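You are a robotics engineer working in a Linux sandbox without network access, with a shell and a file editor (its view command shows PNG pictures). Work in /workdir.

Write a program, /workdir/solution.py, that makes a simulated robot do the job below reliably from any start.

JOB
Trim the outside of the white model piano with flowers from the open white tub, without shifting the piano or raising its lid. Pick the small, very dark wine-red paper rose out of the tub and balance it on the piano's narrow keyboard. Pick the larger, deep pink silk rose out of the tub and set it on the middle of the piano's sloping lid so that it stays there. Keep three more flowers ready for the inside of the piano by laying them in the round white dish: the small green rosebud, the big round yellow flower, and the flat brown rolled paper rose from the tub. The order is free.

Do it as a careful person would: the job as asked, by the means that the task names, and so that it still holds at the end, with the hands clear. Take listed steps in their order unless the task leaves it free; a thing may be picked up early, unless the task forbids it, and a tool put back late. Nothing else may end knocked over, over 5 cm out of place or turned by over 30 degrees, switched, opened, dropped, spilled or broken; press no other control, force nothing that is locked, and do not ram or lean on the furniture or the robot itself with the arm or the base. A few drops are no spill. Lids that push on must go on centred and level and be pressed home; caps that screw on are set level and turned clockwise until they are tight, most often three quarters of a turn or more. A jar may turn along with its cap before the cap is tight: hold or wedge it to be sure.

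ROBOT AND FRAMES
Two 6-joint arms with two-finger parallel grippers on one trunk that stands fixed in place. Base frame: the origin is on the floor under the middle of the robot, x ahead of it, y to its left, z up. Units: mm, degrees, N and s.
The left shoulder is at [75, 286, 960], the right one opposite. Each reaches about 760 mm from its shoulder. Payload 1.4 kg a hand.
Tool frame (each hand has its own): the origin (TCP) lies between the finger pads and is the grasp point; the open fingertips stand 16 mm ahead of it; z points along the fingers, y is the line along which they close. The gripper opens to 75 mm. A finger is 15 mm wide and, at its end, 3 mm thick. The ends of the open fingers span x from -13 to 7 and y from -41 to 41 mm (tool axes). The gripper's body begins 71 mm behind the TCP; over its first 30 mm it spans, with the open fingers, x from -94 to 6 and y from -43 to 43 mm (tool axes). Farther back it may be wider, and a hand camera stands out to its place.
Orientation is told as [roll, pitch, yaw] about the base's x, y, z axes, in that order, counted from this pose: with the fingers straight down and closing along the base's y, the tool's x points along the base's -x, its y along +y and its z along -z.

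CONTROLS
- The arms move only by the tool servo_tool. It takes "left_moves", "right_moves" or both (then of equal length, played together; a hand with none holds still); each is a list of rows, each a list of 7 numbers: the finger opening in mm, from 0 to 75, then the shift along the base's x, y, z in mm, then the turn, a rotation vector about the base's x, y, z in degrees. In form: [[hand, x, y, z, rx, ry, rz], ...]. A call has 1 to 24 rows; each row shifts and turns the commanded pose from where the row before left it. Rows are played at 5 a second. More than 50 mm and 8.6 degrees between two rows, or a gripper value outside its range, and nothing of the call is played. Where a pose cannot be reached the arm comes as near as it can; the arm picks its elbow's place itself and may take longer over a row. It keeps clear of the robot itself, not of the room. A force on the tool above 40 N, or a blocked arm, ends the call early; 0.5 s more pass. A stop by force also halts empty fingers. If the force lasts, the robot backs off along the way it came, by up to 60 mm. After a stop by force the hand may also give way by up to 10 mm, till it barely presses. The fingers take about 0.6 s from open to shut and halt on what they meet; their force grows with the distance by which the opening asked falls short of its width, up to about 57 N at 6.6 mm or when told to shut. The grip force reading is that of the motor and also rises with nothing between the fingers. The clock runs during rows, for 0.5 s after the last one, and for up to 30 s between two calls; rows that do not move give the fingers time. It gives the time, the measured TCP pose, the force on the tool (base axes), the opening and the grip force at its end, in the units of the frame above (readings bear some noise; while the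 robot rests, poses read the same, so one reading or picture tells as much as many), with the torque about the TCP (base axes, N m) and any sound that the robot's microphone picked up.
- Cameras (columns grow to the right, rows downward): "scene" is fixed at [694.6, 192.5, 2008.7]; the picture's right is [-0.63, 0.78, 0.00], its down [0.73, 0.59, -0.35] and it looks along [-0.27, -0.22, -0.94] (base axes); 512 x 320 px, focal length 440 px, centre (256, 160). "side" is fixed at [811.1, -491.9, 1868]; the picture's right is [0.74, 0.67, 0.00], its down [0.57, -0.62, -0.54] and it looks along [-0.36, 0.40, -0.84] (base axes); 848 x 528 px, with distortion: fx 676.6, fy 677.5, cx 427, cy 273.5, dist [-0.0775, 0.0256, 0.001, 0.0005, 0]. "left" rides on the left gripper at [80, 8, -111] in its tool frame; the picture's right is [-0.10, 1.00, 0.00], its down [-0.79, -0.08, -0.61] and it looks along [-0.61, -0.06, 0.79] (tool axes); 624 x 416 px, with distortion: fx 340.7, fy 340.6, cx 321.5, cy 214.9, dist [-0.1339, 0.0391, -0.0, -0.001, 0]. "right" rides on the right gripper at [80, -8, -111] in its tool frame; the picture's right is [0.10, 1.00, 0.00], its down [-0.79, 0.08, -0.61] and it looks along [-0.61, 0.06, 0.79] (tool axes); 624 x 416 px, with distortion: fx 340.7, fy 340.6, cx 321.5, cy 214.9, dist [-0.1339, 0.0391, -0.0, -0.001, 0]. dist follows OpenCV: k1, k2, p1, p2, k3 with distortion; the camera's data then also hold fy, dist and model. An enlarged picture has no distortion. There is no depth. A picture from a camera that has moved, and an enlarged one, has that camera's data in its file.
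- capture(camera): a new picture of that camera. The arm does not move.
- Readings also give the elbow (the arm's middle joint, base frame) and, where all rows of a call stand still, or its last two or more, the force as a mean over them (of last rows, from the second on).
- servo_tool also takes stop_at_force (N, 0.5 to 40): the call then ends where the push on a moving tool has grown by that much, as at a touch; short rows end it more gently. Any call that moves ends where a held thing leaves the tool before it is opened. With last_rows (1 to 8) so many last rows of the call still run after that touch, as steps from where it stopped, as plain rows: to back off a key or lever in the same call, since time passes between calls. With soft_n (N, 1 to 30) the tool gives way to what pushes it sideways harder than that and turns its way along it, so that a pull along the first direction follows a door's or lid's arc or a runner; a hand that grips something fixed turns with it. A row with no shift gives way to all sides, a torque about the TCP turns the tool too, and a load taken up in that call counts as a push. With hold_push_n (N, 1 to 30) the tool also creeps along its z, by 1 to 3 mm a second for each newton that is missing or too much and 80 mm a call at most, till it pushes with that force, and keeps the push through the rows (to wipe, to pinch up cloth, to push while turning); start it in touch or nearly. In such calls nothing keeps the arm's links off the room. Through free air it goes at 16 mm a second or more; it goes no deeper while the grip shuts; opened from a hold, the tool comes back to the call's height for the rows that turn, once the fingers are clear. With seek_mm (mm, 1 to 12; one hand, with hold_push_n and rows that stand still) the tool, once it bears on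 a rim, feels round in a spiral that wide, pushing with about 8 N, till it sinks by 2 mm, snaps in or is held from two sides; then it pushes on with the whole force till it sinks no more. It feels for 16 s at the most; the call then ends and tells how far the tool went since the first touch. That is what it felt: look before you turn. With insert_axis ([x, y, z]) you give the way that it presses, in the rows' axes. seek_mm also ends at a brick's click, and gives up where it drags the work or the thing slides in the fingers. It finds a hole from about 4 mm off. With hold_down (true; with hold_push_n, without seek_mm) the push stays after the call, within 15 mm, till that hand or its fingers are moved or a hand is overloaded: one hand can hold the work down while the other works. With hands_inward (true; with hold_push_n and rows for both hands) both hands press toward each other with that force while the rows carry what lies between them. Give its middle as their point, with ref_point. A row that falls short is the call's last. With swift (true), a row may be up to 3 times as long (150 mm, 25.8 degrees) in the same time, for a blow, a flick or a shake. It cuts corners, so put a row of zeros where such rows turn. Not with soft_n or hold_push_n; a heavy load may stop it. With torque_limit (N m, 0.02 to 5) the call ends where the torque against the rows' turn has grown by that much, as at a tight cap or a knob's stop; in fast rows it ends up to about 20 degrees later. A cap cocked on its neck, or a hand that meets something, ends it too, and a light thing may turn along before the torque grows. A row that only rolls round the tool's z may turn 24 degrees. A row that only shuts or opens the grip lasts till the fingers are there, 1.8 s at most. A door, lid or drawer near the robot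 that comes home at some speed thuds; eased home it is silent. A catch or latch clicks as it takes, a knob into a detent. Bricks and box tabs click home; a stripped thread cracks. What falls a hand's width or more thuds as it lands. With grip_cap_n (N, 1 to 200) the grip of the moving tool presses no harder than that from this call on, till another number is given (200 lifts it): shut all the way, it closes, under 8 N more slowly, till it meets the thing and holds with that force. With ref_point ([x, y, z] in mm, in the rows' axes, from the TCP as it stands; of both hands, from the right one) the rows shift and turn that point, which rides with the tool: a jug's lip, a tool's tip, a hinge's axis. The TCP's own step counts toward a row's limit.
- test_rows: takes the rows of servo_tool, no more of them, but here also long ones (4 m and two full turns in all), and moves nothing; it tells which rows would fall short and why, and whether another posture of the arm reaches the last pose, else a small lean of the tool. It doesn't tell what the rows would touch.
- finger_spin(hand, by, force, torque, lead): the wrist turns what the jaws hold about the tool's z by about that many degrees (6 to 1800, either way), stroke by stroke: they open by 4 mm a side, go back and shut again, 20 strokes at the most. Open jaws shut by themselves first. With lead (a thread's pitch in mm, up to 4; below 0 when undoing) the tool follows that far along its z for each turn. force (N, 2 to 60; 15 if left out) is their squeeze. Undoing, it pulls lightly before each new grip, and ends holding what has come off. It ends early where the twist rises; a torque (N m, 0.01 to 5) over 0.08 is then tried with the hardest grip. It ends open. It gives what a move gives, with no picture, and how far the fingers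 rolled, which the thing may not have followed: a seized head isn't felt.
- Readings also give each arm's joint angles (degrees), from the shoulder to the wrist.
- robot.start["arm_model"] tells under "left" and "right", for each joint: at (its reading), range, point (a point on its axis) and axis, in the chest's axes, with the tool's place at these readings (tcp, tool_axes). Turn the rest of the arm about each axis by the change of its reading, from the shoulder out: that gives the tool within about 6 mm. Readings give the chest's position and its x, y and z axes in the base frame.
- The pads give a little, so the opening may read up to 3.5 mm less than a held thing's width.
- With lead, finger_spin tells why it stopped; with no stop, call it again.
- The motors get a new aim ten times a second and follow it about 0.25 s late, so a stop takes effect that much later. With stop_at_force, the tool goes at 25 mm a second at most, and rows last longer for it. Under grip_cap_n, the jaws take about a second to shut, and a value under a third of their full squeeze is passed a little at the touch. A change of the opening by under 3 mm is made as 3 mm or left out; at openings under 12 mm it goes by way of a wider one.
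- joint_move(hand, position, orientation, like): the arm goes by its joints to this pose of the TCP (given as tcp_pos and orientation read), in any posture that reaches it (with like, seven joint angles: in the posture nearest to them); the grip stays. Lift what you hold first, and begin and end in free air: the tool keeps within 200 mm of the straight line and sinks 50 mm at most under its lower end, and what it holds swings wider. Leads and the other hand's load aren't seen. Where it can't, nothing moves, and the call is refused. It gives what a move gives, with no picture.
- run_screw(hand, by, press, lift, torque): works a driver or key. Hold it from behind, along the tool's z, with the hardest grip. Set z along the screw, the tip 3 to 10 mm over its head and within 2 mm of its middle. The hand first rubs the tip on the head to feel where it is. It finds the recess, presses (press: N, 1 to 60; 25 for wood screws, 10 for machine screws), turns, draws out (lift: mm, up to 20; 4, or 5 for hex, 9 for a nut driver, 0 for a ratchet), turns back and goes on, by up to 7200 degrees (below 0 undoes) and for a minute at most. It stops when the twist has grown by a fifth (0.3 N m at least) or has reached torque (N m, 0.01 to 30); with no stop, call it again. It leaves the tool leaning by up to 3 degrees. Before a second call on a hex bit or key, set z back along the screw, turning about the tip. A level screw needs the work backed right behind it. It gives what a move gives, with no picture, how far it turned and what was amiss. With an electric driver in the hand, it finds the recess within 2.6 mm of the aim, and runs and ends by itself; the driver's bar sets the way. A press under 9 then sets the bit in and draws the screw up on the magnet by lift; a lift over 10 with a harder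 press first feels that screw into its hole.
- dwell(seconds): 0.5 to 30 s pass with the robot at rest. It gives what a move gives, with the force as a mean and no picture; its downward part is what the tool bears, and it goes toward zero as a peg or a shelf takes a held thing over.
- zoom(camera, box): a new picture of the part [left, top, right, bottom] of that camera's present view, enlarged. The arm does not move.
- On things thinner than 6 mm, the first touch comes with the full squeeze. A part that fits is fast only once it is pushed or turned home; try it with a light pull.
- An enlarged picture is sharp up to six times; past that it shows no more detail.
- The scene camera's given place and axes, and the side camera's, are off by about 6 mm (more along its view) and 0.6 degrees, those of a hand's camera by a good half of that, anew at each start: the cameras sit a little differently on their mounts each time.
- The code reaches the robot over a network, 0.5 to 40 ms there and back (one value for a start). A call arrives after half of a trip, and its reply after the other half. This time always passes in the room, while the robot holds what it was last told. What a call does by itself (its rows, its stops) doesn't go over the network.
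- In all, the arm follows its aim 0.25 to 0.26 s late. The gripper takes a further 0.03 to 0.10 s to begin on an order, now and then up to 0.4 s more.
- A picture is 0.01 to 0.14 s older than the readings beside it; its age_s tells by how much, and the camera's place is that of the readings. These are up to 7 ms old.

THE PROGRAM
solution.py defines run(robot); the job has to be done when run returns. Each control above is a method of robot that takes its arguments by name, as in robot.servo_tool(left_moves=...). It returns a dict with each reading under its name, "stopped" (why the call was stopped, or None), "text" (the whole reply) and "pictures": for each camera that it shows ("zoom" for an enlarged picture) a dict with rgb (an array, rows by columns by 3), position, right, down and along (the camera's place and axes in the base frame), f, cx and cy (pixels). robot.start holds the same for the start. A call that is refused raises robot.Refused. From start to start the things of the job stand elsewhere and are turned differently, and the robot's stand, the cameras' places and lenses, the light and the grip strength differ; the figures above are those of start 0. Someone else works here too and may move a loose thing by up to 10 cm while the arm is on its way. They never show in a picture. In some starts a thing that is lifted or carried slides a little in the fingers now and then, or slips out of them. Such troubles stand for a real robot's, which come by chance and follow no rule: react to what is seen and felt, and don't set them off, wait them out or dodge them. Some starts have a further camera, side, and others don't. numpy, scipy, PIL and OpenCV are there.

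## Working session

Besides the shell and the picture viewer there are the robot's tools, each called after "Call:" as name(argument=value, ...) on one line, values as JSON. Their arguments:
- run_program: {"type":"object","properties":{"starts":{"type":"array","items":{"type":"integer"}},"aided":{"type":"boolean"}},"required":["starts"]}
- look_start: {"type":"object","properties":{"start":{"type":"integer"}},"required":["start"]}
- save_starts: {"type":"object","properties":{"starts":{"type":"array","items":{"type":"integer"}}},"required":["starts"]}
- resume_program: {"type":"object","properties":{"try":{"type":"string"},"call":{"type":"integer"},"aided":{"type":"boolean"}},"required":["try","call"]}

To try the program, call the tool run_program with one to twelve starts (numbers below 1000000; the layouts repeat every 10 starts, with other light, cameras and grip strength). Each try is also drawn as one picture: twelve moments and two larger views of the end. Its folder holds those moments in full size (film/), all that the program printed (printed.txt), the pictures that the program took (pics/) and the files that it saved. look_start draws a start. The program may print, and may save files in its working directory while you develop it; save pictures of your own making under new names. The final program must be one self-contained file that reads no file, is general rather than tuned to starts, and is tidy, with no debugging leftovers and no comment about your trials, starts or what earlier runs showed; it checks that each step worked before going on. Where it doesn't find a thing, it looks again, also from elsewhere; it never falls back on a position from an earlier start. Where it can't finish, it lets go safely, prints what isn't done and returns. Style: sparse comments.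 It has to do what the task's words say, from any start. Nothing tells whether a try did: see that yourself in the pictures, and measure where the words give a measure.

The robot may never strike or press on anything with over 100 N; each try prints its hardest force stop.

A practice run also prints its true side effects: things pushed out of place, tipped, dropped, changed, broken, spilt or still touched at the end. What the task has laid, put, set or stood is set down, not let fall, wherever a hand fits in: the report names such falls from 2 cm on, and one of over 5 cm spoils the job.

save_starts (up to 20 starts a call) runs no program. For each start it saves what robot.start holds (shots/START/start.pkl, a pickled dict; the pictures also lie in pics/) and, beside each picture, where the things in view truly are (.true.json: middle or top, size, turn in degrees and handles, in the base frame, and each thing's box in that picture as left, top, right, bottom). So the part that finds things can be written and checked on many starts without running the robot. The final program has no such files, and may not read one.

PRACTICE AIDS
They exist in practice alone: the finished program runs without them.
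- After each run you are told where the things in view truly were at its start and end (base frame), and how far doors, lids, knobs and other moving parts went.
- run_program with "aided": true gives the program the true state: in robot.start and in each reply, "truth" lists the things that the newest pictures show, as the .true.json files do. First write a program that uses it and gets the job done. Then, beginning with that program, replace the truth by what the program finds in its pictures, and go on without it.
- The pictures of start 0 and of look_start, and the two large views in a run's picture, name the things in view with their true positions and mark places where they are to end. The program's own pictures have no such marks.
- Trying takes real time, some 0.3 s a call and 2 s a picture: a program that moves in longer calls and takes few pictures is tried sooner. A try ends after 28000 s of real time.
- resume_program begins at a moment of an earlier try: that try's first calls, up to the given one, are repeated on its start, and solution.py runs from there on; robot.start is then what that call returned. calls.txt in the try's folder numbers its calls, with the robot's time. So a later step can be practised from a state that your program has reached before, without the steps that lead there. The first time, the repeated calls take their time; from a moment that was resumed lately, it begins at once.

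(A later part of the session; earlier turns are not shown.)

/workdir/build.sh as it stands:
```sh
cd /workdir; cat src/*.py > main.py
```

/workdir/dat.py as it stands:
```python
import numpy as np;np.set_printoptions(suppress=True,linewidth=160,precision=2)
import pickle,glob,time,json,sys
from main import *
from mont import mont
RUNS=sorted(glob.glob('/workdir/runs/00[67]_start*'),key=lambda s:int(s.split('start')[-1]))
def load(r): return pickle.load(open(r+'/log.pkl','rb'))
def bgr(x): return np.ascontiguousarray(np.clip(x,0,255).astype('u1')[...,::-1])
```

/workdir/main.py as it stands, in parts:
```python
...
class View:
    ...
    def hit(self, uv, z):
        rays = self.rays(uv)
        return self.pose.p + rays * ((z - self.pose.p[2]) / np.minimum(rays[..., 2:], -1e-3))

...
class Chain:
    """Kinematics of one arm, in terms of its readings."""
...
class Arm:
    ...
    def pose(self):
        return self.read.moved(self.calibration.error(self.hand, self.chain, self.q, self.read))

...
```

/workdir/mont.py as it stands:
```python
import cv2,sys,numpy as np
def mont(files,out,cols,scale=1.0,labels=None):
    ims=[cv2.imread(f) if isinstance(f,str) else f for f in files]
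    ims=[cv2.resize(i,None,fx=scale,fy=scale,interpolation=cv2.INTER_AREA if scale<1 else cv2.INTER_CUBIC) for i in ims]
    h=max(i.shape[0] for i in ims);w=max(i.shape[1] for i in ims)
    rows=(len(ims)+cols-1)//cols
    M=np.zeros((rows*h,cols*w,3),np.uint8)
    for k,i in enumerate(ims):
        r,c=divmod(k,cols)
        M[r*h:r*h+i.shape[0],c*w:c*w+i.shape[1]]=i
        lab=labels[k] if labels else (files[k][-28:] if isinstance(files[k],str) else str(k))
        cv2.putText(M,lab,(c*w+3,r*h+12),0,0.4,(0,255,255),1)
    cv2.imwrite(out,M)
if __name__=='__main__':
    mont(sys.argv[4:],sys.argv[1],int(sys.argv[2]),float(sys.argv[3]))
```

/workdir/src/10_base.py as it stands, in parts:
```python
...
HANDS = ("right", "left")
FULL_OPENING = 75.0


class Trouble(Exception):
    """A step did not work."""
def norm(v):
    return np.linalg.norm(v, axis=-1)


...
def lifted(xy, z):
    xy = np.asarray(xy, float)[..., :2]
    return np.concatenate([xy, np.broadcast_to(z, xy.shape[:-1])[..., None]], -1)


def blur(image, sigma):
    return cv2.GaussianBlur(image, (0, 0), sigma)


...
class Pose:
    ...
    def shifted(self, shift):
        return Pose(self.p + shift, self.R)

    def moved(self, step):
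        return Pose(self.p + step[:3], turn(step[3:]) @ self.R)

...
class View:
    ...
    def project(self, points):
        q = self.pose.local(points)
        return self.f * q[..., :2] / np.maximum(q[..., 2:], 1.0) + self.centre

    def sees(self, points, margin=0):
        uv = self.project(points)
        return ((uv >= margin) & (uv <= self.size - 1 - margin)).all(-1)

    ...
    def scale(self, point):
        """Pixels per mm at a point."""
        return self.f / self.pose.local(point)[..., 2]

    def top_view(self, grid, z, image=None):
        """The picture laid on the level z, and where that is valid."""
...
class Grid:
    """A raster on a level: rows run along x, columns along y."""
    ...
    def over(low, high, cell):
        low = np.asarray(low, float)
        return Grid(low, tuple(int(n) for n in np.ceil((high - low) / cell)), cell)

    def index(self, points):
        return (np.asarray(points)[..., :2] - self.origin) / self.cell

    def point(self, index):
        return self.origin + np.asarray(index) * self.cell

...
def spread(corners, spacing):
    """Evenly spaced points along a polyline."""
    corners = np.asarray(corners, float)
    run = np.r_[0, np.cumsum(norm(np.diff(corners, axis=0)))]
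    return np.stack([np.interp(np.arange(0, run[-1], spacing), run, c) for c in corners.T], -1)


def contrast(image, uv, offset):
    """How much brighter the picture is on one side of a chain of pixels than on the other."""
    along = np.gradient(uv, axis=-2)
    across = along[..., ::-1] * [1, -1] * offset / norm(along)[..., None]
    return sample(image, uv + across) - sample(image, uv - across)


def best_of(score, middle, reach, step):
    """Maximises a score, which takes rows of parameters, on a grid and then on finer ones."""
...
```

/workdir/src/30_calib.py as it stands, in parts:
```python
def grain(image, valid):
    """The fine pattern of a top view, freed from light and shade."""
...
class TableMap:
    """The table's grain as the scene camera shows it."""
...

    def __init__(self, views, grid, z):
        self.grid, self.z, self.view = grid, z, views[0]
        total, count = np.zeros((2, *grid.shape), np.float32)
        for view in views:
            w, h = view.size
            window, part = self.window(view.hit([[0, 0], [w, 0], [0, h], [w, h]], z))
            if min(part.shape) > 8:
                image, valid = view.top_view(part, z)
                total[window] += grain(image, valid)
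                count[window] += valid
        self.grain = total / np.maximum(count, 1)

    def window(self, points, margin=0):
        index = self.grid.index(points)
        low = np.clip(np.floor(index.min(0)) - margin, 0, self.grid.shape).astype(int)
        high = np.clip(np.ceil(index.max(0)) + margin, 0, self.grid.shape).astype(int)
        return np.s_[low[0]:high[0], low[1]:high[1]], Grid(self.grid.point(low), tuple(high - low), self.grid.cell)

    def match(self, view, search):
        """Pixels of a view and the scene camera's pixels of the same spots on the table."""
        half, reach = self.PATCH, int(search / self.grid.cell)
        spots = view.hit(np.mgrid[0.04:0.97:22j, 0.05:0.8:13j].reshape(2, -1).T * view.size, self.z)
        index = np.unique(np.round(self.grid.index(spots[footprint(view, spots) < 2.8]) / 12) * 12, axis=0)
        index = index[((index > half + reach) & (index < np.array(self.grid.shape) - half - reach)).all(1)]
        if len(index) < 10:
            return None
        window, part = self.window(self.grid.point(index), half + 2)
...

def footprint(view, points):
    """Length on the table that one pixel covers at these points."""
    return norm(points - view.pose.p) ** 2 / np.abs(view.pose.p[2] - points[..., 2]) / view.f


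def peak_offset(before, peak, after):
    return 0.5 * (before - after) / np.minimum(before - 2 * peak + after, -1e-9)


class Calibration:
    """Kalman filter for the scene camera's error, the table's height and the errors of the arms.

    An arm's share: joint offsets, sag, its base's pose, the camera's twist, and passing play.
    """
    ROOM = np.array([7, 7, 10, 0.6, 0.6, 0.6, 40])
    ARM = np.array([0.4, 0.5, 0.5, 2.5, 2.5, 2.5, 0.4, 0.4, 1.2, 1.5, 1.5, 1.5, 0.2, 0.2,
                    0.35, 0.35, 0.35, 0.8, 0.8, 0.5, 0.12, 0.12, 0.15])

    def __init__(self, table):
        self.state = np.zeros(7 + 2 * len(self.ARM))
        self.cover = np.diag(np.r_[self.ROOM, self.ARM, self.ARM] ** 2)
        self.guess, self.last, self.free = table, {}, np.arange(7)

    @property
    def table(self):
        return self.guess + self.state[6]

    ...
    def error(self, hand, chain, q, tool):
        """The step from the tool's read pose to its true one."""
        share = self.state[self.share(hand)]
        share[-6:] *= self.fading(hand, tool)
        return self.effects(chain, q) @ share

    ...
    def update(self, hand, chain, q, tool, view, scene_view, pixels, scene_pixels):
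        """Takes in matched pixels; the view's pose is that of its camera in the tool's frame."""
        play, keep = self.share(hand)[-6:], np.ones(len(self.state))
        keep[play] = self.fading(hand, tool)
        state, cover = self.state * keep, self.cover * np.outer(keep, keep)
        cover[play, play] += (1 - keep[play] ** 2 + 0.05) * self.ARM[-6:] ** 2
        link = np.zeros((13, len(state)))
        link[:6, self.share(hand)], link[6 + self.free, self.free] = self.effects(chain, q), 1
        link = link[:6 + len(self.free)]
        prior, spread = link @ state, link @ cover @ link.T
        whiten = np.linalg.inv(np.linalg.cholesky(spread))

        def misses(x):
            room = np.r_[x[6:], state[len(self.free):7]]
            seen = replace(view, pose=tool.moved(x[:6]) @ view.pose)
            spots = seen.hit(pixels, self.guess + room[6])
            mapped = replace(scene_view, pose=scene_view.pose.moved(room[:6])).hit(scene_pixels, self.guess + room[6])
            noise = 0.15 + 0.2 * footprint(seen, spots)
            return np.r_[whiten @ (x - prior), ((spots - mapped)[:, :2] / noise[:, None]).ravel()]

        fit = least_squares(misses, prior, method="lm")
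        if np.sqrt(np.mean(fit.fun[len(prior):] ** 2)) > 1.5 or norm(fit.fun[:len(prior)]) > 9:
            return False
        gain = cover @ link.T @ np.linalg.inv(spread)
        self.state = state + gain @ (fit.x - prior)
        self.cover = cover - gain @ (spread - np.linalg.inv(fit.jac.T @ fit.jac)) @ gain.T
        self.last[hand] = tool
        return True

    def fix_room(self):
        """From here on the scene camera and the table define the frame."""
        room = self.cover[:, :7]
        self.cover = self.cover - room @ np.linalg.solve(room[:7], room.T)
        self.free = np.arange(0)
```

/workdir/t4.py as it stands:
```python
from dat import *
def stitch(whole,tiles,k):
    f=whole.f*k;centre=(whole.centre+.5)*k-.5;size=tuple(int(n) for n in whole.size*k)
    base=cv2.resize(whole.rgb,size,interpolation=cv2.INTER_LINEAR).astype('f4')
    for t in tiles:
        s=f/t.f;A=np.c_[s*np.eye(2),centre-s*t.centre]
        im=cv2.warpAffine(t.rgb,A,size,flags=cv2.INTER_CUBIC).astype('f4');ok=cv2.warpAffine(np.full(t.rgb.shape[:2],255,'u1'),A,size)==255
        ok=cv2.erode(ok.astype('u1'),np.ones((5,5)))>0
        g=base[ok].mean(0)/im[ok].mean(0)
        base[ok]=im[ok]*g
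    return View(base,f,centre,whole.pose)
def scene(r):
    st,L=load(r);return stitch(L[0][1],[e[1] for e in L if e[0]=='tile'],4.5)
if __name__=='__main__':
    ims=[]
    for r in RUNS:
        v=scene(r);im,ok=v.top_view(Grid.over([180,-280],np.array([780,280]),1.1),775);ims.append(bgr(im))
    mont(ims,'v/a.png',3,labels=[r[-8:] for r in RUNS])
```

View /workdir/v/a.png

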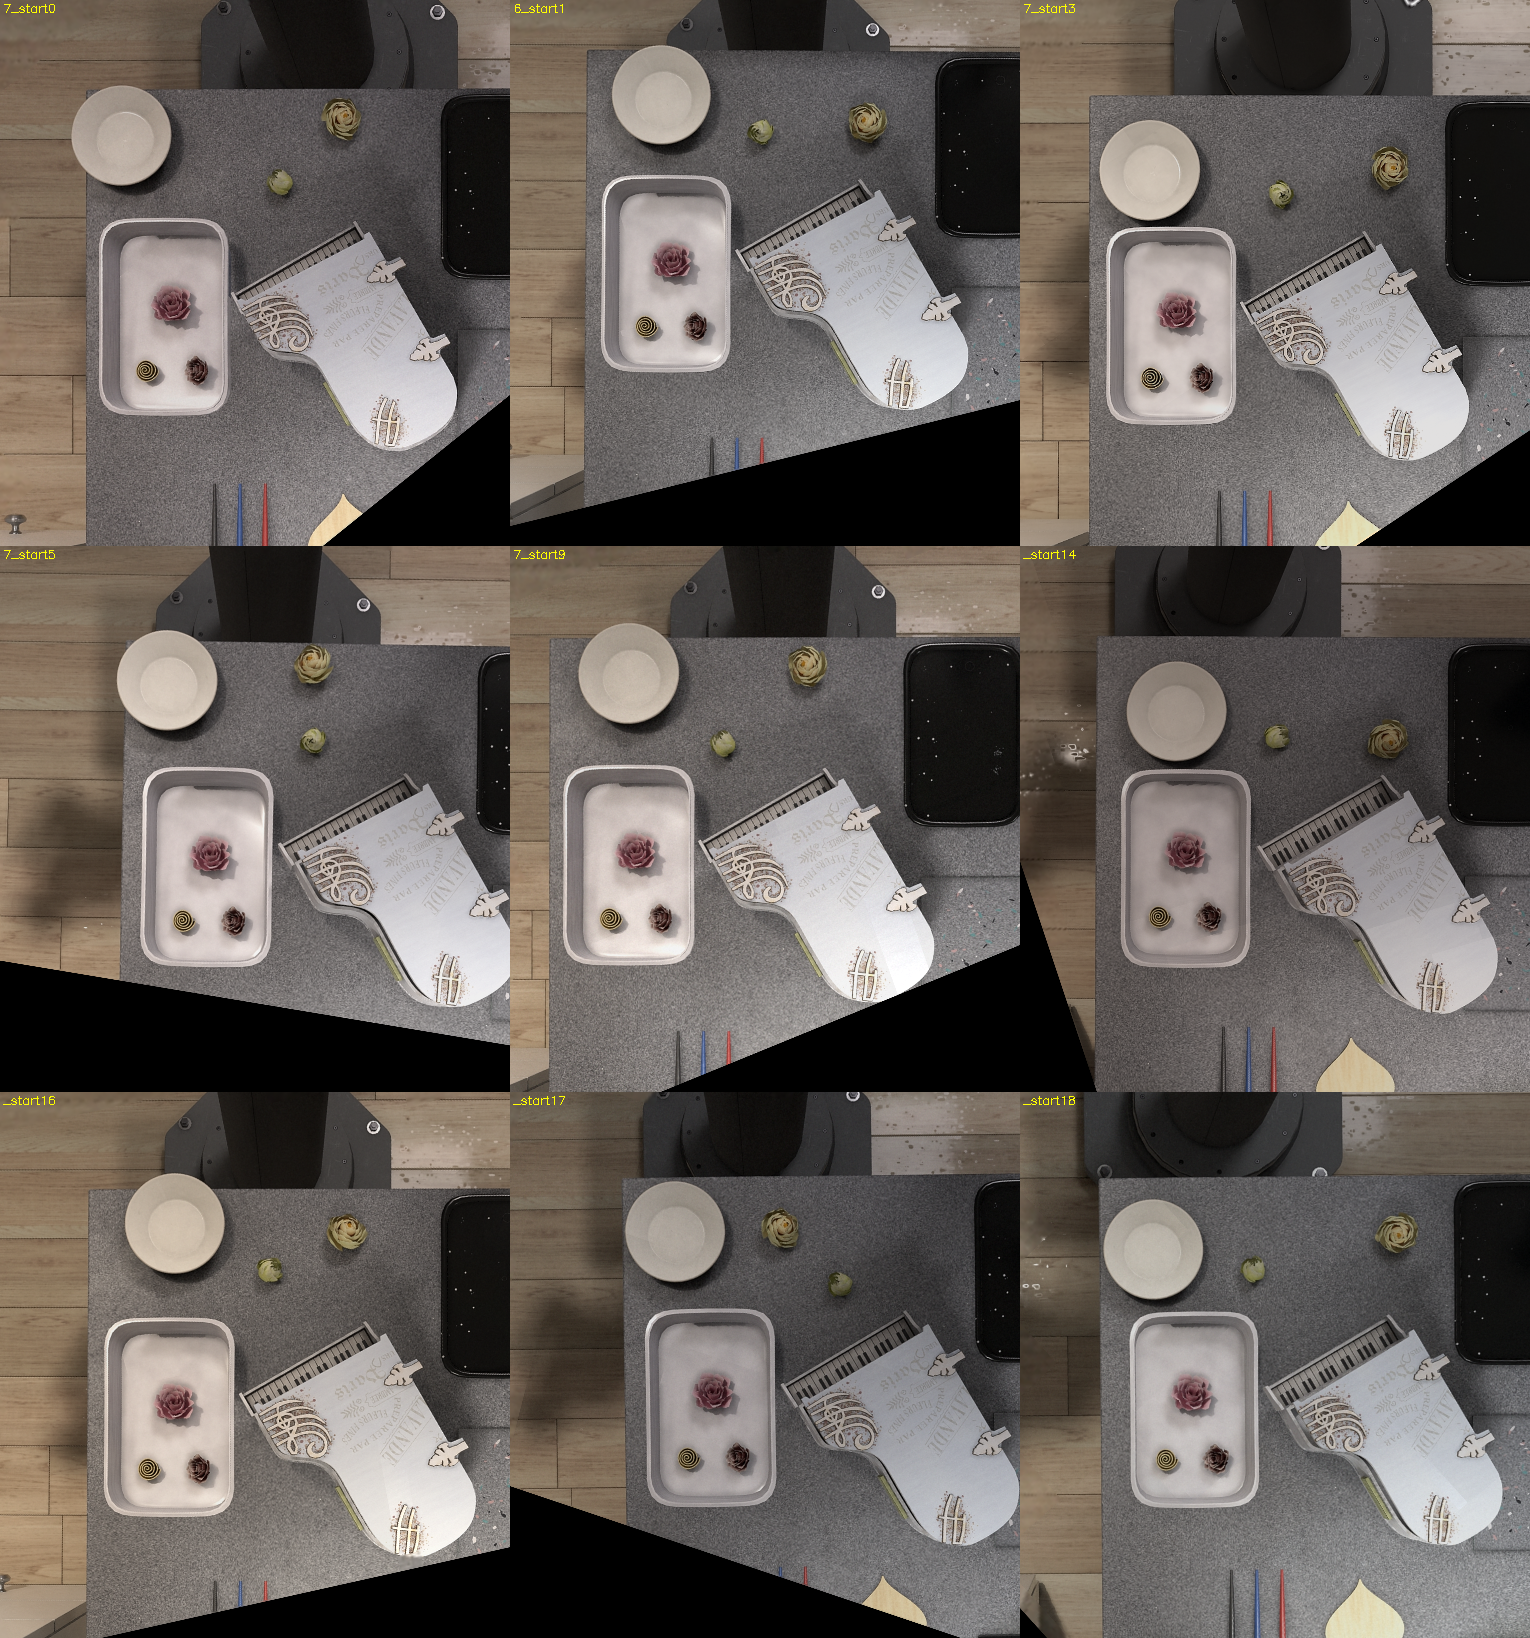

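```bash
cd /workdir && python - <<'E'
s=open('src/30_calib.py').read()
i=s.index("    def __init__(self, views, grid, z):");j=s.index("    def window(self")
s=s[:i]+'''    def __init__(self, view, z):
        self.grid, self.z, self.view = Grid.over(*WORK_AREA, 0.6), z, view
        self.grain = grain(*view.top_view(self.grid, z))

'''+s[j:]
s=s.replace("self.cover[:, :7]","self.cover[:, :7]")
s=s.replace("[0.4, 0.5, 0.5, 2.5, 2.5, 2.5, 0.4, 0.4, 1.2, 1.5, 1.5, 1.5,","[0.4, 0.5, 0.5, 2.5, 2.5, 2.5, 0.4, 0.4, 1.2, 2.0, 2.0, 2.0,")
s=s.replace("prior, spread = link","prior, scatter = link").replace("cholesky(spread)","cholesky(scatter)").replace("np.linalg.inv(spread)","np.linalg.inv(scatter)").replace("(spread - np.linalg","(scatter - np.linalg")
s+='''def mount_error(views):
    """How far a hand camera sits from its told place, judged by the outline of the open fingers."""
    view, image = views[0], blur(np.mean([v.rgb.mean(2) for v in views], 0), 0.8)
    edge = spread([[5, 45.2, -8], [5, 40.8, 16], [5, 38.1, 16], [-6, 37.7, 15], [-28, 38.2, -10]], 1.0)

    def score(shifts):
        shifts = (shifts @ view.pose.R.T)[:, None]
        return np.mean([np.tanh(-side * contrast(image, view.project(edge * [1, side, 1] - shifts), 1.0) / 25)
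                        for side in (-1, 1)], axis=(0, 2))

    shift, fit = best_of(score, [0, 0, 0], [12, 12, 15], [1, 1, 3])
    if fit < 0.6:
        raise Trouble("a hand camera does not show its fingers")
    return view.pose.R @ shift


'''
open('src/30_calib.py','w').write(s)
s=open('src/10_base.py').read()
s=s.replace('FULL_OPENING = 75.0','FULL_OPENING = 75.0\nWORK_AREA = np.array([[150.0, -350.0], [830.0, 430.0]])')
open('src/10_base.py','w').write(s)
E
sh build.sh; cat > t5.py <<'E'
from t4 import *
import copy,re
def truth(r):
    s=int(r.split('start')[-1]);T={}
    for f in glob.glob(f'/workdir/shots/{s%10}/pics/*.true.json'):
        for t in json.load(open(f))['things']: T[t['name']]=np.array(t.get('centre',t.get('top')))
    return T
def calibrate(r,verbose=False):
    st,L=load(r);S=scene(r);C=Calibration(760.);ch={h:Chain(st,h) for h in HANDS}
    obs=[]
    for h in HANDS:
        E=[e for e in L if e[0]=='cal' and e[1]==h];d=mount_error([e[4] for e in E])
        obs+=[(h,e[2],e[3],replace(e[4],pose=e[4].pose.shifted(d))) for e in E]
    inn=[];n=[]
    for h,q,tool,v in obs:
        now=lambda:replace(v,pose=tool.moved(C.error(h,ch[h],q,tool))@v.pose)
        M=TableMap(C.scene(S),C.table);saved=copy.deepcopy(C);before=now().pose;ok=False
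        for s in ((40,4) if h not in C.last else (12,3)):
            m=M.match(now(),s)
            if m is None: break
            C=copy.deepcopy(saved);ok=C.update(h,ch[h],q,tool,v,S,*m)
        inn.append(norm(before.p-now().pose.p));n.append(0 if m is None else len(m[0])*(1 if ok else -1))
    print(r[-8:],'n',n,'inn',np.round(inn,1),'room',C.state[:7],np.sqrt(C.cover[6,6]).round(1))
    C.fix_room();M=TableMap(C.scene(S),C.table);H=[]
    for h,q,tool,v in obs:
        now=lambda:replace(v,pose=tool.moved(C.error(h,ch[h],q,tool))@v.pose)
        m=M.match(now(),5)
        if m is not None: C.update(h,ch[h],q,tool,v,S,*m)
        H.append((h,now()))
    return C.table,C.scene(S),H,truth(r)
if __name__=='__main__':
    t=time.time();D=[calibrate(r) for r in RUNS];print((time.time()-t)/len(D))
    D=[(z,replace(S,rgb=np.clip(S.rgb,0,255).astype('u1')),H,T) for z,S,H,T in D]
    pickle.dump(D,open('cal9.pkl','wb'))
E
python t5.py
```

```text
7_start0 n [0, 42, 53, 12, 26, 41, 40, 46, 67, 0, 17, 65] inn [1.3 3.5 1.7 4.3 3.9 1.6 3.1 3.8 1.3 0.  1.8 1.4] room [ 7.61 -1.25 -2.75 -0.52  0.02 -0.22 -0.65] 2.5
6_start1 n [0, 16, 23, 19, 20, 38, 24, 56, 27, 17, 60] inn [8.4 2.9 1.7 2.4 3.  4.9 1.4 1.7 3.2 0.7 2.1] room [ 4.97 -2.18  6.73  0.06  0.75  0.03 -3.26] 2.6
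7_start3 n [0, 42, 57, 10, 27, 0, 0, 61, 70, 17, 28, 73] inn [3.4 1.  5.3 1.5 3.6 6.8 9.  3.1 1.6 4.  1.4 0.5] room [-1.19 -3.34 -4.36  0.41  0.43 -0.12 -5.34] 2.5
7_start5 n [0, 21, 57, 0, 34, 31, 33, 43, 52, 15, 11, 58] inn [4.9 2.7 4.  0.  2.9 1.9 1.8 2.1 0.4 1.8 1.5 0.9] room [ 5.37 -3.21 -5.07  0.08  0.69  0.75 -0.  ] 2.5
7_start9 n [13, 35, 52, 0, 24, 53, 25, 66, 67, 12, 32, 81] inn [6.7 1.8 2.  0.  3.  1.1 6.  2.7 1.1 3.3 0.8 1.5] room [-0.22  3.3  -1.97 -0.2   0.39  0.91 -0.13] 2.4
_start14 n [0, 48, 57, 16, 13, 35, 0, 60, 58, 26, 17, 69] inn [9.  2.  2.2 2.3 5.8 2.2 7.8 3.7 0.8 3.  0.6 1.5] room [-4.58 -1.31  8.39 -0.04  0.16  0.24 -0.39] 2.5
_start16 n [0, 49, 39, 14, 18, 50, 33, 60, 66, 21, 23, 75] inn [6.2 1.4 4.5 1.6 5.7 1.9 9.9 3.3 1.9 3.4 1.1 1.5] room [-7.15  3.53  1.89 -0.67  0.67  0.5  -0.08] 2.5
_start17 n [0, 27, 59, 14, 36, 29, 0, 39, 47, 15, 0, 54] inn [1.8 3.2 2.4 2.4 3.6 1.8 3.  2.6 0.5 3.  0.  2.2] room [ 1.9   4.68  5.11  0.2  -0.39 -0.52 -1.61] 2.5
_start18 n [0, 35, 63, 0, 37, 36, 93, 77, 60, 36, 24, 78] inn [3.5 4.7 4.4 3.2 2.2 1.6 7.5 1.  1.  4.9 0.6 1.1] room [-17.42   0.96   8.52  -0.5   -0.23  -0.62  -0.19] 2.5
7.076154841317071
```

```bash
cd /workdir && cat > t6.py <<'E'
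from dat import *
import main
D=pickle.load(open('cal9.pkl','rb'))
def mkgrain(a,b,c):
    def grain(image, valid):
        weight = valid.astype(np.float32)
        level = np.log(image.astype(np.float32).mean(2) + 8) * weight
        fine, coarse = (blur(level, s) / (blur(weight, s) + 1e-6) for s in (a,b))
        detail = (fine - coarse) * weight
        return detail / (np.sqrt(blur(detail ** 2, c)) + 0.003)
    return grain
for a,b,c,P in((1,3.3,4,16),(1.4,3.3,4,16),(1.4,4.5,5,16),(1.4,4.5,5,20),(1.8,5,6,22),(1,3.3,4,22)):
    main.grain=mkgrain(a,b,c);TableMap.PATCH=P;N=[];N2=[]
    for z,S,H,T in D[::2]:
        M=TableMap(S,z)
        N.append([0 if (m:=M.match(v,4)) is None else len(m[0]) for h,v in H[:12]])
        N2.append([0 if (m:=M.match(replace(v,pose=v.pose.moved(np.array([3,-3,3,2,-2,2.]))),40)) is None else len(m[0]) for h,v in H[:12]])
    print(a,b,c,P,np.mean(N,0).round(),np.mean(N2,0).round())
main.grain=mkgrain(1,3.3,4);TableMap.PATCH=16
z,S,H,T=D[0];M=TableMap(S,z);ims=[]
for h,v in H:
    im=bgr(v.rgb);m=M.match(v,4)
    if m is not None:
        for u in m[0]: cv2.circle(im,tuple(int(x) for x in u),3,(0,0,255),-1)
    ims.append(im)
mont(ims,'v/a.png',3,.75)
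E
python t6.py
```

```text
1 3.3 4 16 [73. 47. 56. 11. 32. 41. 94. 62. 65. 18. 24. 75.] [71. 48. 56. 10. 32. 41. 77. 56. 66.  9. 22. 63.]
1.4 3.3 4 16 [72. 47. 58. 11. 32. 41. 94. 60. 64. 17. 25. 74.] [70. 48. 56. 10. 32. 41. 77. 55. 66.  9. 23. 62.]
1.4 4.5 5 16 [71. 45. 56. 11. 31. 39. 94. 59. 63. 15. 23. 75.] [70. 49. 56. 10. 34. 40. 77. 53. 63.  9. 22. 63.]
1.4 4.5 5 20 [69. 40. 52. 11. 25. 37. 91. 50. 61. 17. 20. 69.] [66. 41. 52. 10. 26. 37. 76. 47. 57. 11. 19. 58.]
1.8 5 6 22 [64. 35. 49.  9. 22. 33. 85. 43. 56. 16. 17. 65.] [62. 40. 52.  9. 23. 33. 73. 41. 57.  8. 16. 54.]
1 3.3 4 22 [68. 38. 54. 10. 24. 39. 87. 50. 60. 18. 21. 65.] [63. 35. 49. 10. 18. 35. 72. 44. 59. 12. 16. 52.]
```

View /workdir/v/a.png

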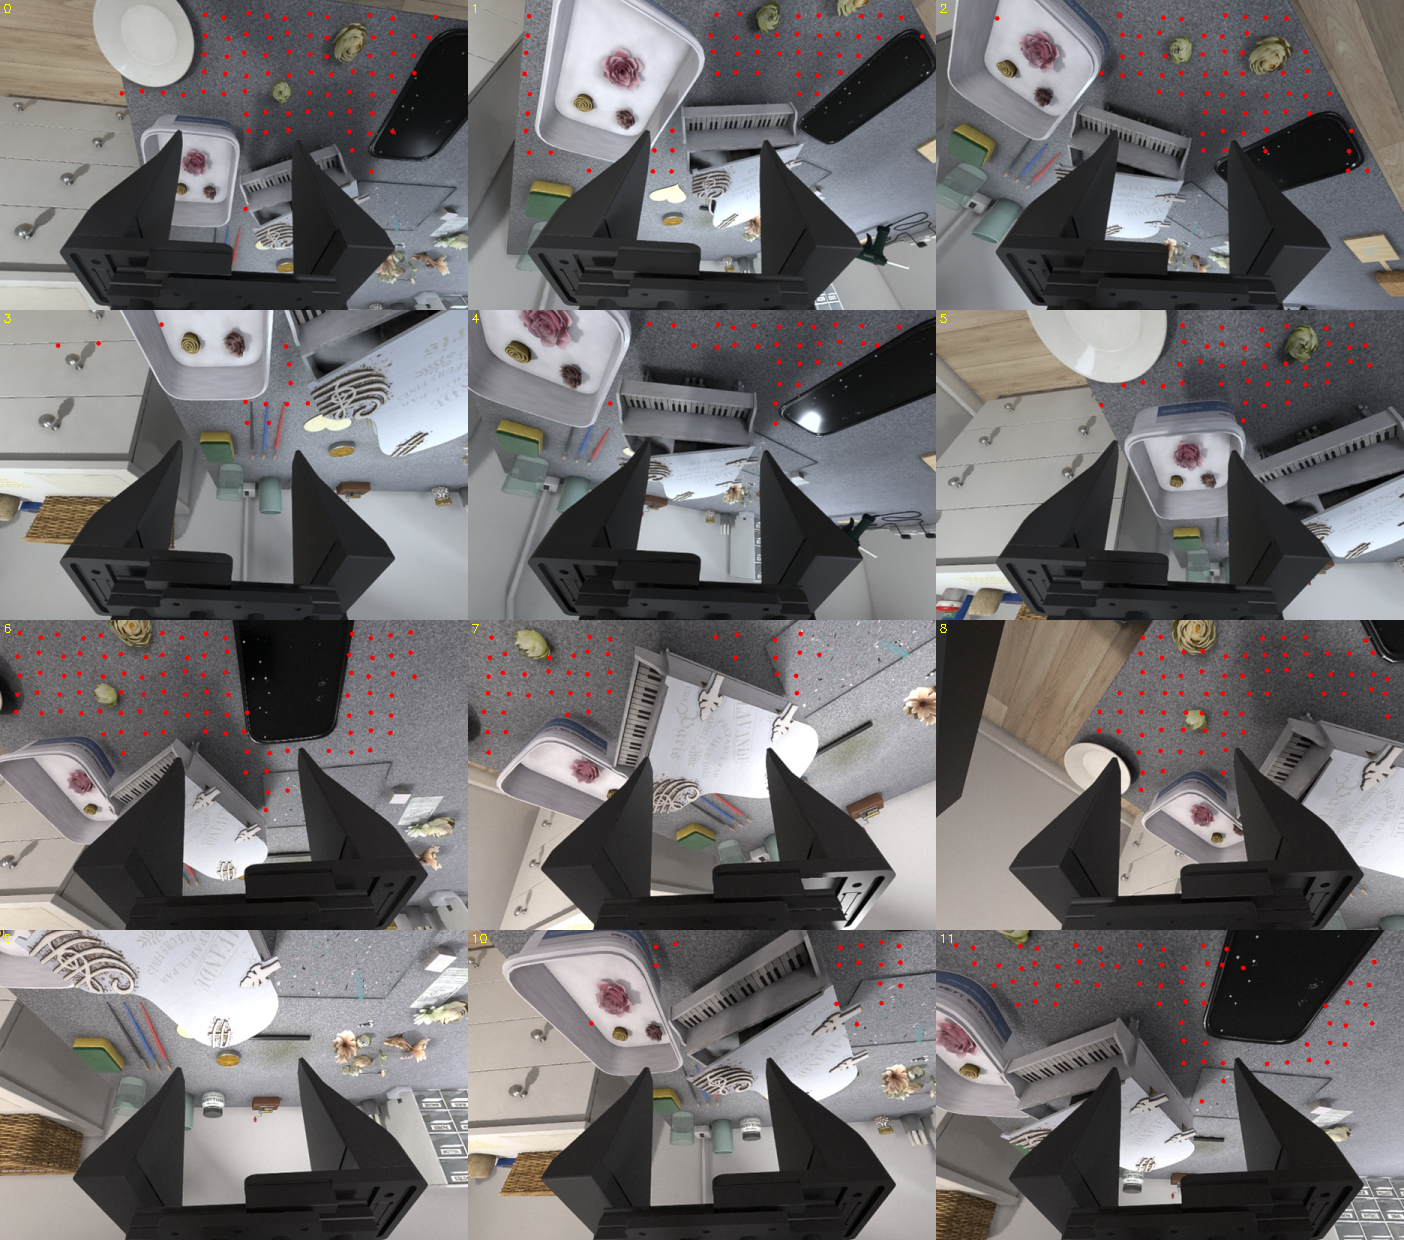

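```bash
cd /workdir && python - <<'E'
s=open('src/30_calib.py').read()
i=s.index("    def match(self");j=s.index("def footprint")
s=s[:i]+'''    def pairs(self, view, search):
        """Spots of the table where a view shows them, and where the map has them."""
        half, reach = self.PATCH, int(search / self.grid.cell)
        spots = view.hit(np.mgrid[0.03:0.98:26j, 0.04:0.8:17j].reshape(2, -1).T * view.size, self.z)
        index = np.unique(np.round(self.grid.index(spots[footprint(view, spots) < 2.8]) / 12) * 12, axis=0)
        index = index[((index > half + reach) & (index < np.array(self.grid.shape) - half - reach)).all(1)]
        pairs = []
        if len(index):
            window, part = self.window(self.grid.point(index), half + 2)
            image, valid = view.top_view(part, self.z)
            pattern = grain(image, valid)
        for i, j in index.astype(int):
            a, b = i - window[0].start, j - window[1].start
            patch = np.s_[a - half:a + half, b - half:b + half]
            if not valid[patch].all():
                continue
            around = self.grain[i - half - reach:i + half + reach, j - half - reach:j + half + reach]
            score = cv2.matchTemplate(around, pattern[patch], cv2.TM_CCOEFF_NORMED)
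            _, best, _, (v, u) = cv2.minMaxLoc(score)
            if best > 0.42 and 0 < min(u, v) and max(u, v) < 2 * reach:
                ridge = np.sort(score[score > 0.6 * best]).size > 45
                fine = peak_offset(*score[u - 1:u + 2, v]), peak_offset(*score[u, v - 1:v + 2])
                if not ridge:
                    pairs.append([[i, j], [i + u - reach + fine[0], j + v - reach + fine[1]]])
        return lifted(self.grid.point(np.reshape(pairs, (-1, 2, 2))), self.z).swapaxes(0, 1)

    def match(self, view, search):
        """Pixels of a view and the scene camera's pixels of the same spots on the table."""
        for radius in (search, 3):
            seen, mapped = self.pairs(view, radius)
            if len(seen) < 10:
                return None
            _, agree = cv2.findHomography(seen[:, :2].copy(), mapped[:, :2].copy(), cv2.RANSAC, 0.6 + radius / 40)
            if agree is None or agree.sum() < 10:
                return None
            pixels, mapped = view.project(seen[agree.ravel() > 0]), mapped[agree.ravel() > 0]

            def misses(step):
                moved = replace(view, pose=view.pose.moved(step))
                return np.r_[(moved.hit(pixels, self.z) - mapped)[:, :2].ravel(), step / [30, 30, 30, 5, 5, 5]]

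            fit = least_squares(misses, np.zeros(6), loss="soft_l1", f_scale=0.4)
            view = replace(view, pose=view.pose.moved(fit.x))
        good = norm(fit.fun[:-6].reshape(-1, 2)) < 0.9
        return (pixels[good], self.view.project(mapped[good])) if good.sum() >= 10 else None


'''+s[j:]
s=s.replace("ridge = np.sort(score[score > 0.6 * best]).size > 45","ridge = (score > 0.7 * best).sum() > 40")
open('src/30_calib.py','w').write(s)
s=open('t5.py').read()
i=s.index("    inn=[];n=[]");j=s.index("    print(r[-8:]")
s=s[:i]+'''    inn=[];n=[];M=TableMap(S,760.)
    for h,q,tool,v in obs:
        now=lambda:replace(v,pose=tool.moved(C.error(h,ch[h],q,tool))@v.pose)
        before=now().pose;ok=False
        m=M.match(now(),40)
        if m is not None: ok=C.update(h,ch[h],q,tool,v,S,*m)
        inn.append(norm(before.p-now().pose.p));n.append(0 if m is None else len(m[0])*(1 if ok else -1))
'''+s[j:]
open('t5.py','w').write(s)
E
sh build.sh; python t5.py
cat > t7.py <<'E'
from dat import *
D=pickle.load(open('cal9.pkl','rb'))
N={'pink silk rose':22,'wine-red paper rose':14,'rolled paper rose':12,'green rosebud':13,'yellow ranunculus':21}
ims=[]
for z,S,H,T in D[:7]:
    for n,r in N.items():
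        c=T[n]+[0,0,z-760]
        im,ok=S.top_view(Grid.over(c[:2]-32,c[:2]+32,.45),c[2]);ims.append(bgr(im))
        vs=[v for h,v in H[:6] if v.sees(c,30) and v.project(c)[1]<170];v=max(vs,key=lambda v:v.scale(c))
        im,ok=v.top_view(Grid.over(c[:2]-32,c[:2]+32,.45),c[2]);ims.append(bgr(im))
mont(ims,'v/a.png',10,labels=['']*len(ims))
E
python t7.py
```

```text
7_start0 n [103, 66, 82, 17, 41, 64, 131, 64, 99, 16, 26, 103] inn [1.3 4.3 1.8 3.8 3.5 1.2 2.7 4.  1.5 4.1 0.4 1.7] room [ 6.77 -1.23 -2.07 -0.51  0.03 -0.18  0.59] 2.4
6_start1 n [92, 65, 35, 32, 36, 126, 38, 80, 42, 26, 82] inn [8.4 3.4 1.6 3.8 1.6 4.4 1.9 1.3 3.  1.8 1.4] room [ 3.17 -4.51  7.82  0.16  0.72 -0.05 -1.7 ] 2.5
7_start3 n [104, 57, 88, 22, 35, 45, 141, 80, 100, 29, 40, 114] inn [4.6 1.4 5.3 1.3 3.5 2.2 7.6 3.4 1.  2.7 2.2 0.3] room [-4.78 -0.12 -6.11  0.2   0.42 -0.2   1.62] 2.5
7_start5 n [97, 71, 85, 13, 46, 45, 119, 58, 75, 22, 13, 81] inn [4.8 3.  4.  2.8 3.4 0.9 2.4 2.8 0.2 2.2 1.2 1. ] room [ 4.6  -4.29 -5.71  0.08  0.74  0.55  0.95] 2.5
7_start9 n [111, 52, 92, 0, 26, 75, 146, 88, 100, 20, 49, 120] inn [6.8 3.4 2.  0.  2.2 1.  6.3 2.4 1.1 3.6 0.7 1.7] room [ 0.44  4.01 -3.45 -0.24  0.45  0.97  0.7 ] 2.4
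_start14 n [121, 69, 93, 23, 50, 54, 135, 81, 84, 47, 26, 102] inn [8.8 1.1 2.4 2.3 5.9 2.1 7.7 3.6 0.8 2.9 0.3 1.5] room [-4.98 -1.17  8.11 -0.06  0.16  0.23  0.47] 2.5
_start16 n [110, 75, 86, 23, 54, 76, 126, 88, 100, 31, 32, 108] inn [5.6 1.5 4.6 1.9 5.7 1.4 9.5 3.3 1.8 3.4 1.1 1.5] room [-6.82  3.81  2.74 -0.69  0.64  0.54 -0.5 ] 2.4
_start17 n [93, 67, 85, 22, 51, 48, 112, 50, 71, 27, 0, 81] inn [1.9 2.3 2.7 2.6 3.3 2.1 3.2 2.9 0.4 3.1 0.  2.5] room [ 1.15  4.18  4.68  0.23 -0.44 -0.51 -1.8 ] 2.5
_start18 n [108, 80, 92, 21, 54, 55, 138, 112, 95, 55, 34, 117] inn [3.9 4.5 4.1 3.6 5.  1.2 8.6 0.7 0.8 4.6 0.3 1.3] room [-17.52  -0.23  11.08  -0.46  -0.26  -0.57   0.57] 2.4
8.454614771736992
```

View /workdir/v/a.png

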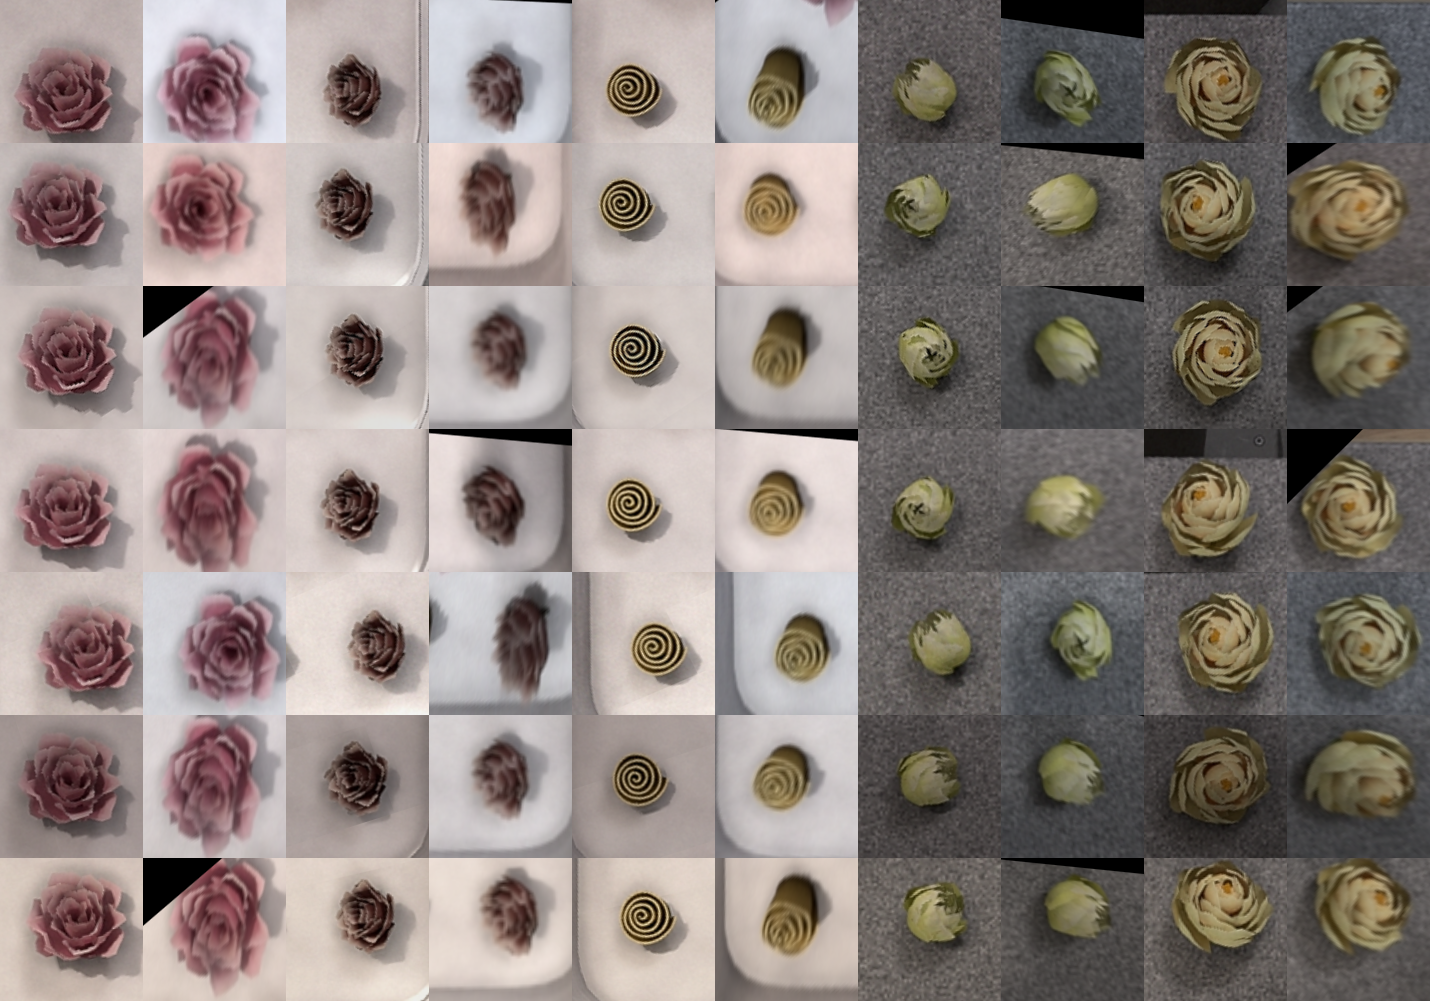

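```bash
cd /workdir && cat > t8.py <<'E'
from dat import *
D=pickle.load(open('cal9.pkl','rb'))
N={'pink silk rose':22,'wine-red paper rose':14,'rolled paper rose':12,'green rosebud':13,'yellow ranunculus':21}
def chroma(im,ok,s=1.5):
    L=np.log(blur(im.astype('f4'),s)+6)
    c=np.dstack([L[...,0]-L[...,1],(L[...,0]+L[...,1])/2-L[...,2]])
    return c-np.median(c[ok],axis=0),L.mean(2)
ims=[]
for n,r in N.items():
  for kind in (0,1):
    out=[]
    for z,S,H,T in D:
        c=T[n]+[0,0,z-760]
        vs=[v for h,v in H[:6] if v.sees(c,30) and v.project(c)[1]<170];v=max(vs,key=lambda v:v.scale(c)) if kind else S
        im,ok=v.top_view(Grid.over(c[:2]-50,c[:2]+50,.6),c[2]);ch,L=chroma(im,ok)
        m=blur((norm(ch)*ok).clip(0,.3),r/.6/2);m[:55]=0;m[-55:]=0;m[:,:55]=0;m[:,-55:]=0
        p=np.unravel_index(m.argmax(),m.shape);d=norm(np.moveaxis(np.indices(m.shape),0,-1)-p)*.6
        inn=ch[d<.8*r];out.append([*inn.mean(0),*inn.std(0),L[d<.8*r].mean()-np.median(L[(d>1.3*r)&(d<1.8*r)&ok]),np.percentile(norm(ch[(d>1.3*r)&(d<1.8*r)&ok]),80)])
        if len(out)<=5: ims.append(bgr(np.dstack([128+ch[...,0]*300,128+0*L,128-ch[...,1]*300]))[28:-28,28:-28])
    out=np.array(out);hue=np.degrees(np.arctan2(out[:,1],out[:,0]));sat=norm(out[:,:2])
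    print(n[:6],kind,'mean',out.mean(0),'hue',hue.min().round(),hue.max().round(),'sat',sat.min().round(2),sat.max().round(2),'L',out[:,4].min().round(2),out[:,4].max().round(2))
mont(ims,'v/a.png',10,1.2,labels=['']*len(ims))
for z,S,H,T in D[:4]:
    g=Grid.over(*WORK_AREA,1.5);im,ok=S.top_view(g,z+15);ch,L=chroma(im,ok)
    at=lambda p:ch[tuple(g.index(np.array(p)).astype(int))]
    print('floor',at([400,-300]),'dish',at(T['trinket dish']),'tub',at(T['flower tub']-[60,0,0]),'lid',at(T['piano lid top']),'table',at(T['flower tub']+[150,0,0]),at(T['green rosebud']+[0,30,0]))
E
python t8.py
```

```text
pink s 0 mean [ 0.39  0.11  0.13  0.03 -0.84  0.01] hue 16.0 17.0 sat 0.39 0.42 L -0.86 -0.79
pink s 1 mean [ 0.4   0.11  0.11  0.02 -0.81  0.01] hue 14.0 16.0 sat 0.4 0.43 L -0.87 -0.75
wine-r 0 mean [ 0.29  0.2   0.12  0.07 -1.22  0.01] hue 33.0 35.0 sat 0.34 0.36 L -1.29 -1.16
wine-r 1 mean [ 0.26  0.17  0.08  0.05 -1.    0.01] hue 33.0 35.0 sat 0.29 0.34 L -1.1 -0.95
rolled 0 mean [ 0.09  0.36  0.02  0.05 -0.77  0.01] hue 74.0 77.0 sat 0.25 0.4 L -0.82 -0.7
rolled 1 mean [ 0.12  0.48  0.02  0.05 -0.67  0.02] hue 76.0 77.0 sat 0.46 0.52 L -0.76 -0.61
green  0 mean [0.   0.33 0.01 0.09 0.18 0.02] hue 89.0 90.0 sat 0.31 0.34 L 0.1 0.29
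green  1 mean [0.01 0.34 0.01 0.09 0.31 0.03] hue 87.0 91.0 sat 0.3 0.38 L 0.21 0.42
yellow 0 mean [0.1  0.41 0.06 0.13 0.11 0.02] hue 75.0 79.0 sat 0.41 0.44 L 0.07 0.16
yellow 1 mean [0.09 0.4  0.05 0.11 0.18 0.02] hue 76.0 81.0 sat 0.38 0.43 L 0.04 0.3
floor [0.08 0.23] dish [0.   0.04] tub [ 0.01 -0.  ] lid [-0.05 -0.07] table [-0.01 -0.02] [-0.01 -0.03]
floor [0.09 0.21] dish [0.01 0.06] tub [0.01 0.  ] lid [-0.04 -0.05] table [-0.   -0.02] [-0.01 -0.02]
floor [0.1  0.21] dish [0.01 0.05] tub [0.01 0.  ] lid [-0.04 -0.06] table [-0.   -0.01] [-0.01 -0.02]
floor [0.11 0.22] dish [0.01 0.05] tub [ 0. -0.] lid [-0.05 -0.06] table [-0.06 -0.05] [-0.01 -0.02]
```

View /workdir/v/a.png

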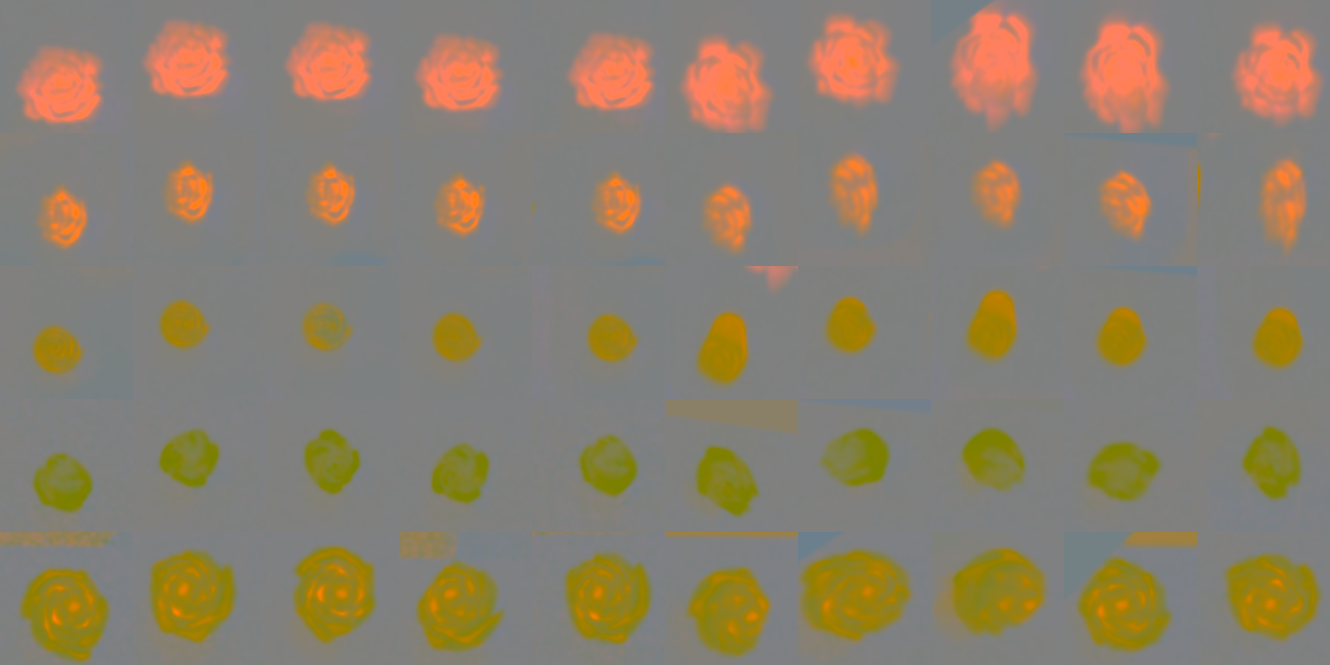

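```bash
cd /workdir && cat > t9.py <<'E'
from dat import *
D=pickle.load(open('cal9.pkl','rb'))
def plane(v,O,xr,yr,k=3.2,grid=10,gam=.8):
    g=Grid.over(O[:2]+[xr[0],yr[0]],O[:2]+[xr[1],yr[1]],1/k);im=bgr(255*(v.top_view(g,O[2])[0]/255.)**gam)
    for x in range(xr[0],xr[1],grid):
        for y in range(yr[0],yr[1],grid): cv2.drawMarker(im,(int((y-yr[0])*k),int((x-xr[0])*k)),(0,0,255),cv2.MARKER_CROSS,3 if x and y else 9)
    return im
z,S,H,T=D[2];ims=[]
O=T['flower tub']*[1,1,0]+[-.5,0,z]
ims+=[plane(S,O+[0,0,58],(-110,110),(-70,70)),plane(S,O+[0,0,3],(-110,110),(-70,70)),plane(H[1][1],O+[0,0,3],(-110,110),(-70,70))]
O=T['trinket dish']*[1,1,0]+[-1,0,z]
a=[plane(S,O+[0,0,24],(-70,70),(-70,70)),plane(S,O+[0,0,5],(-70,70),(-70,70)),plane(H[0][1],O+[0,0,5],(-70,70),(-70,70))]
cv2.imwrite('v/a.png',np.vstack([np.hstack(ims),np.hstack(a)]))
E
python t9.py
```

```text
(no output)
```

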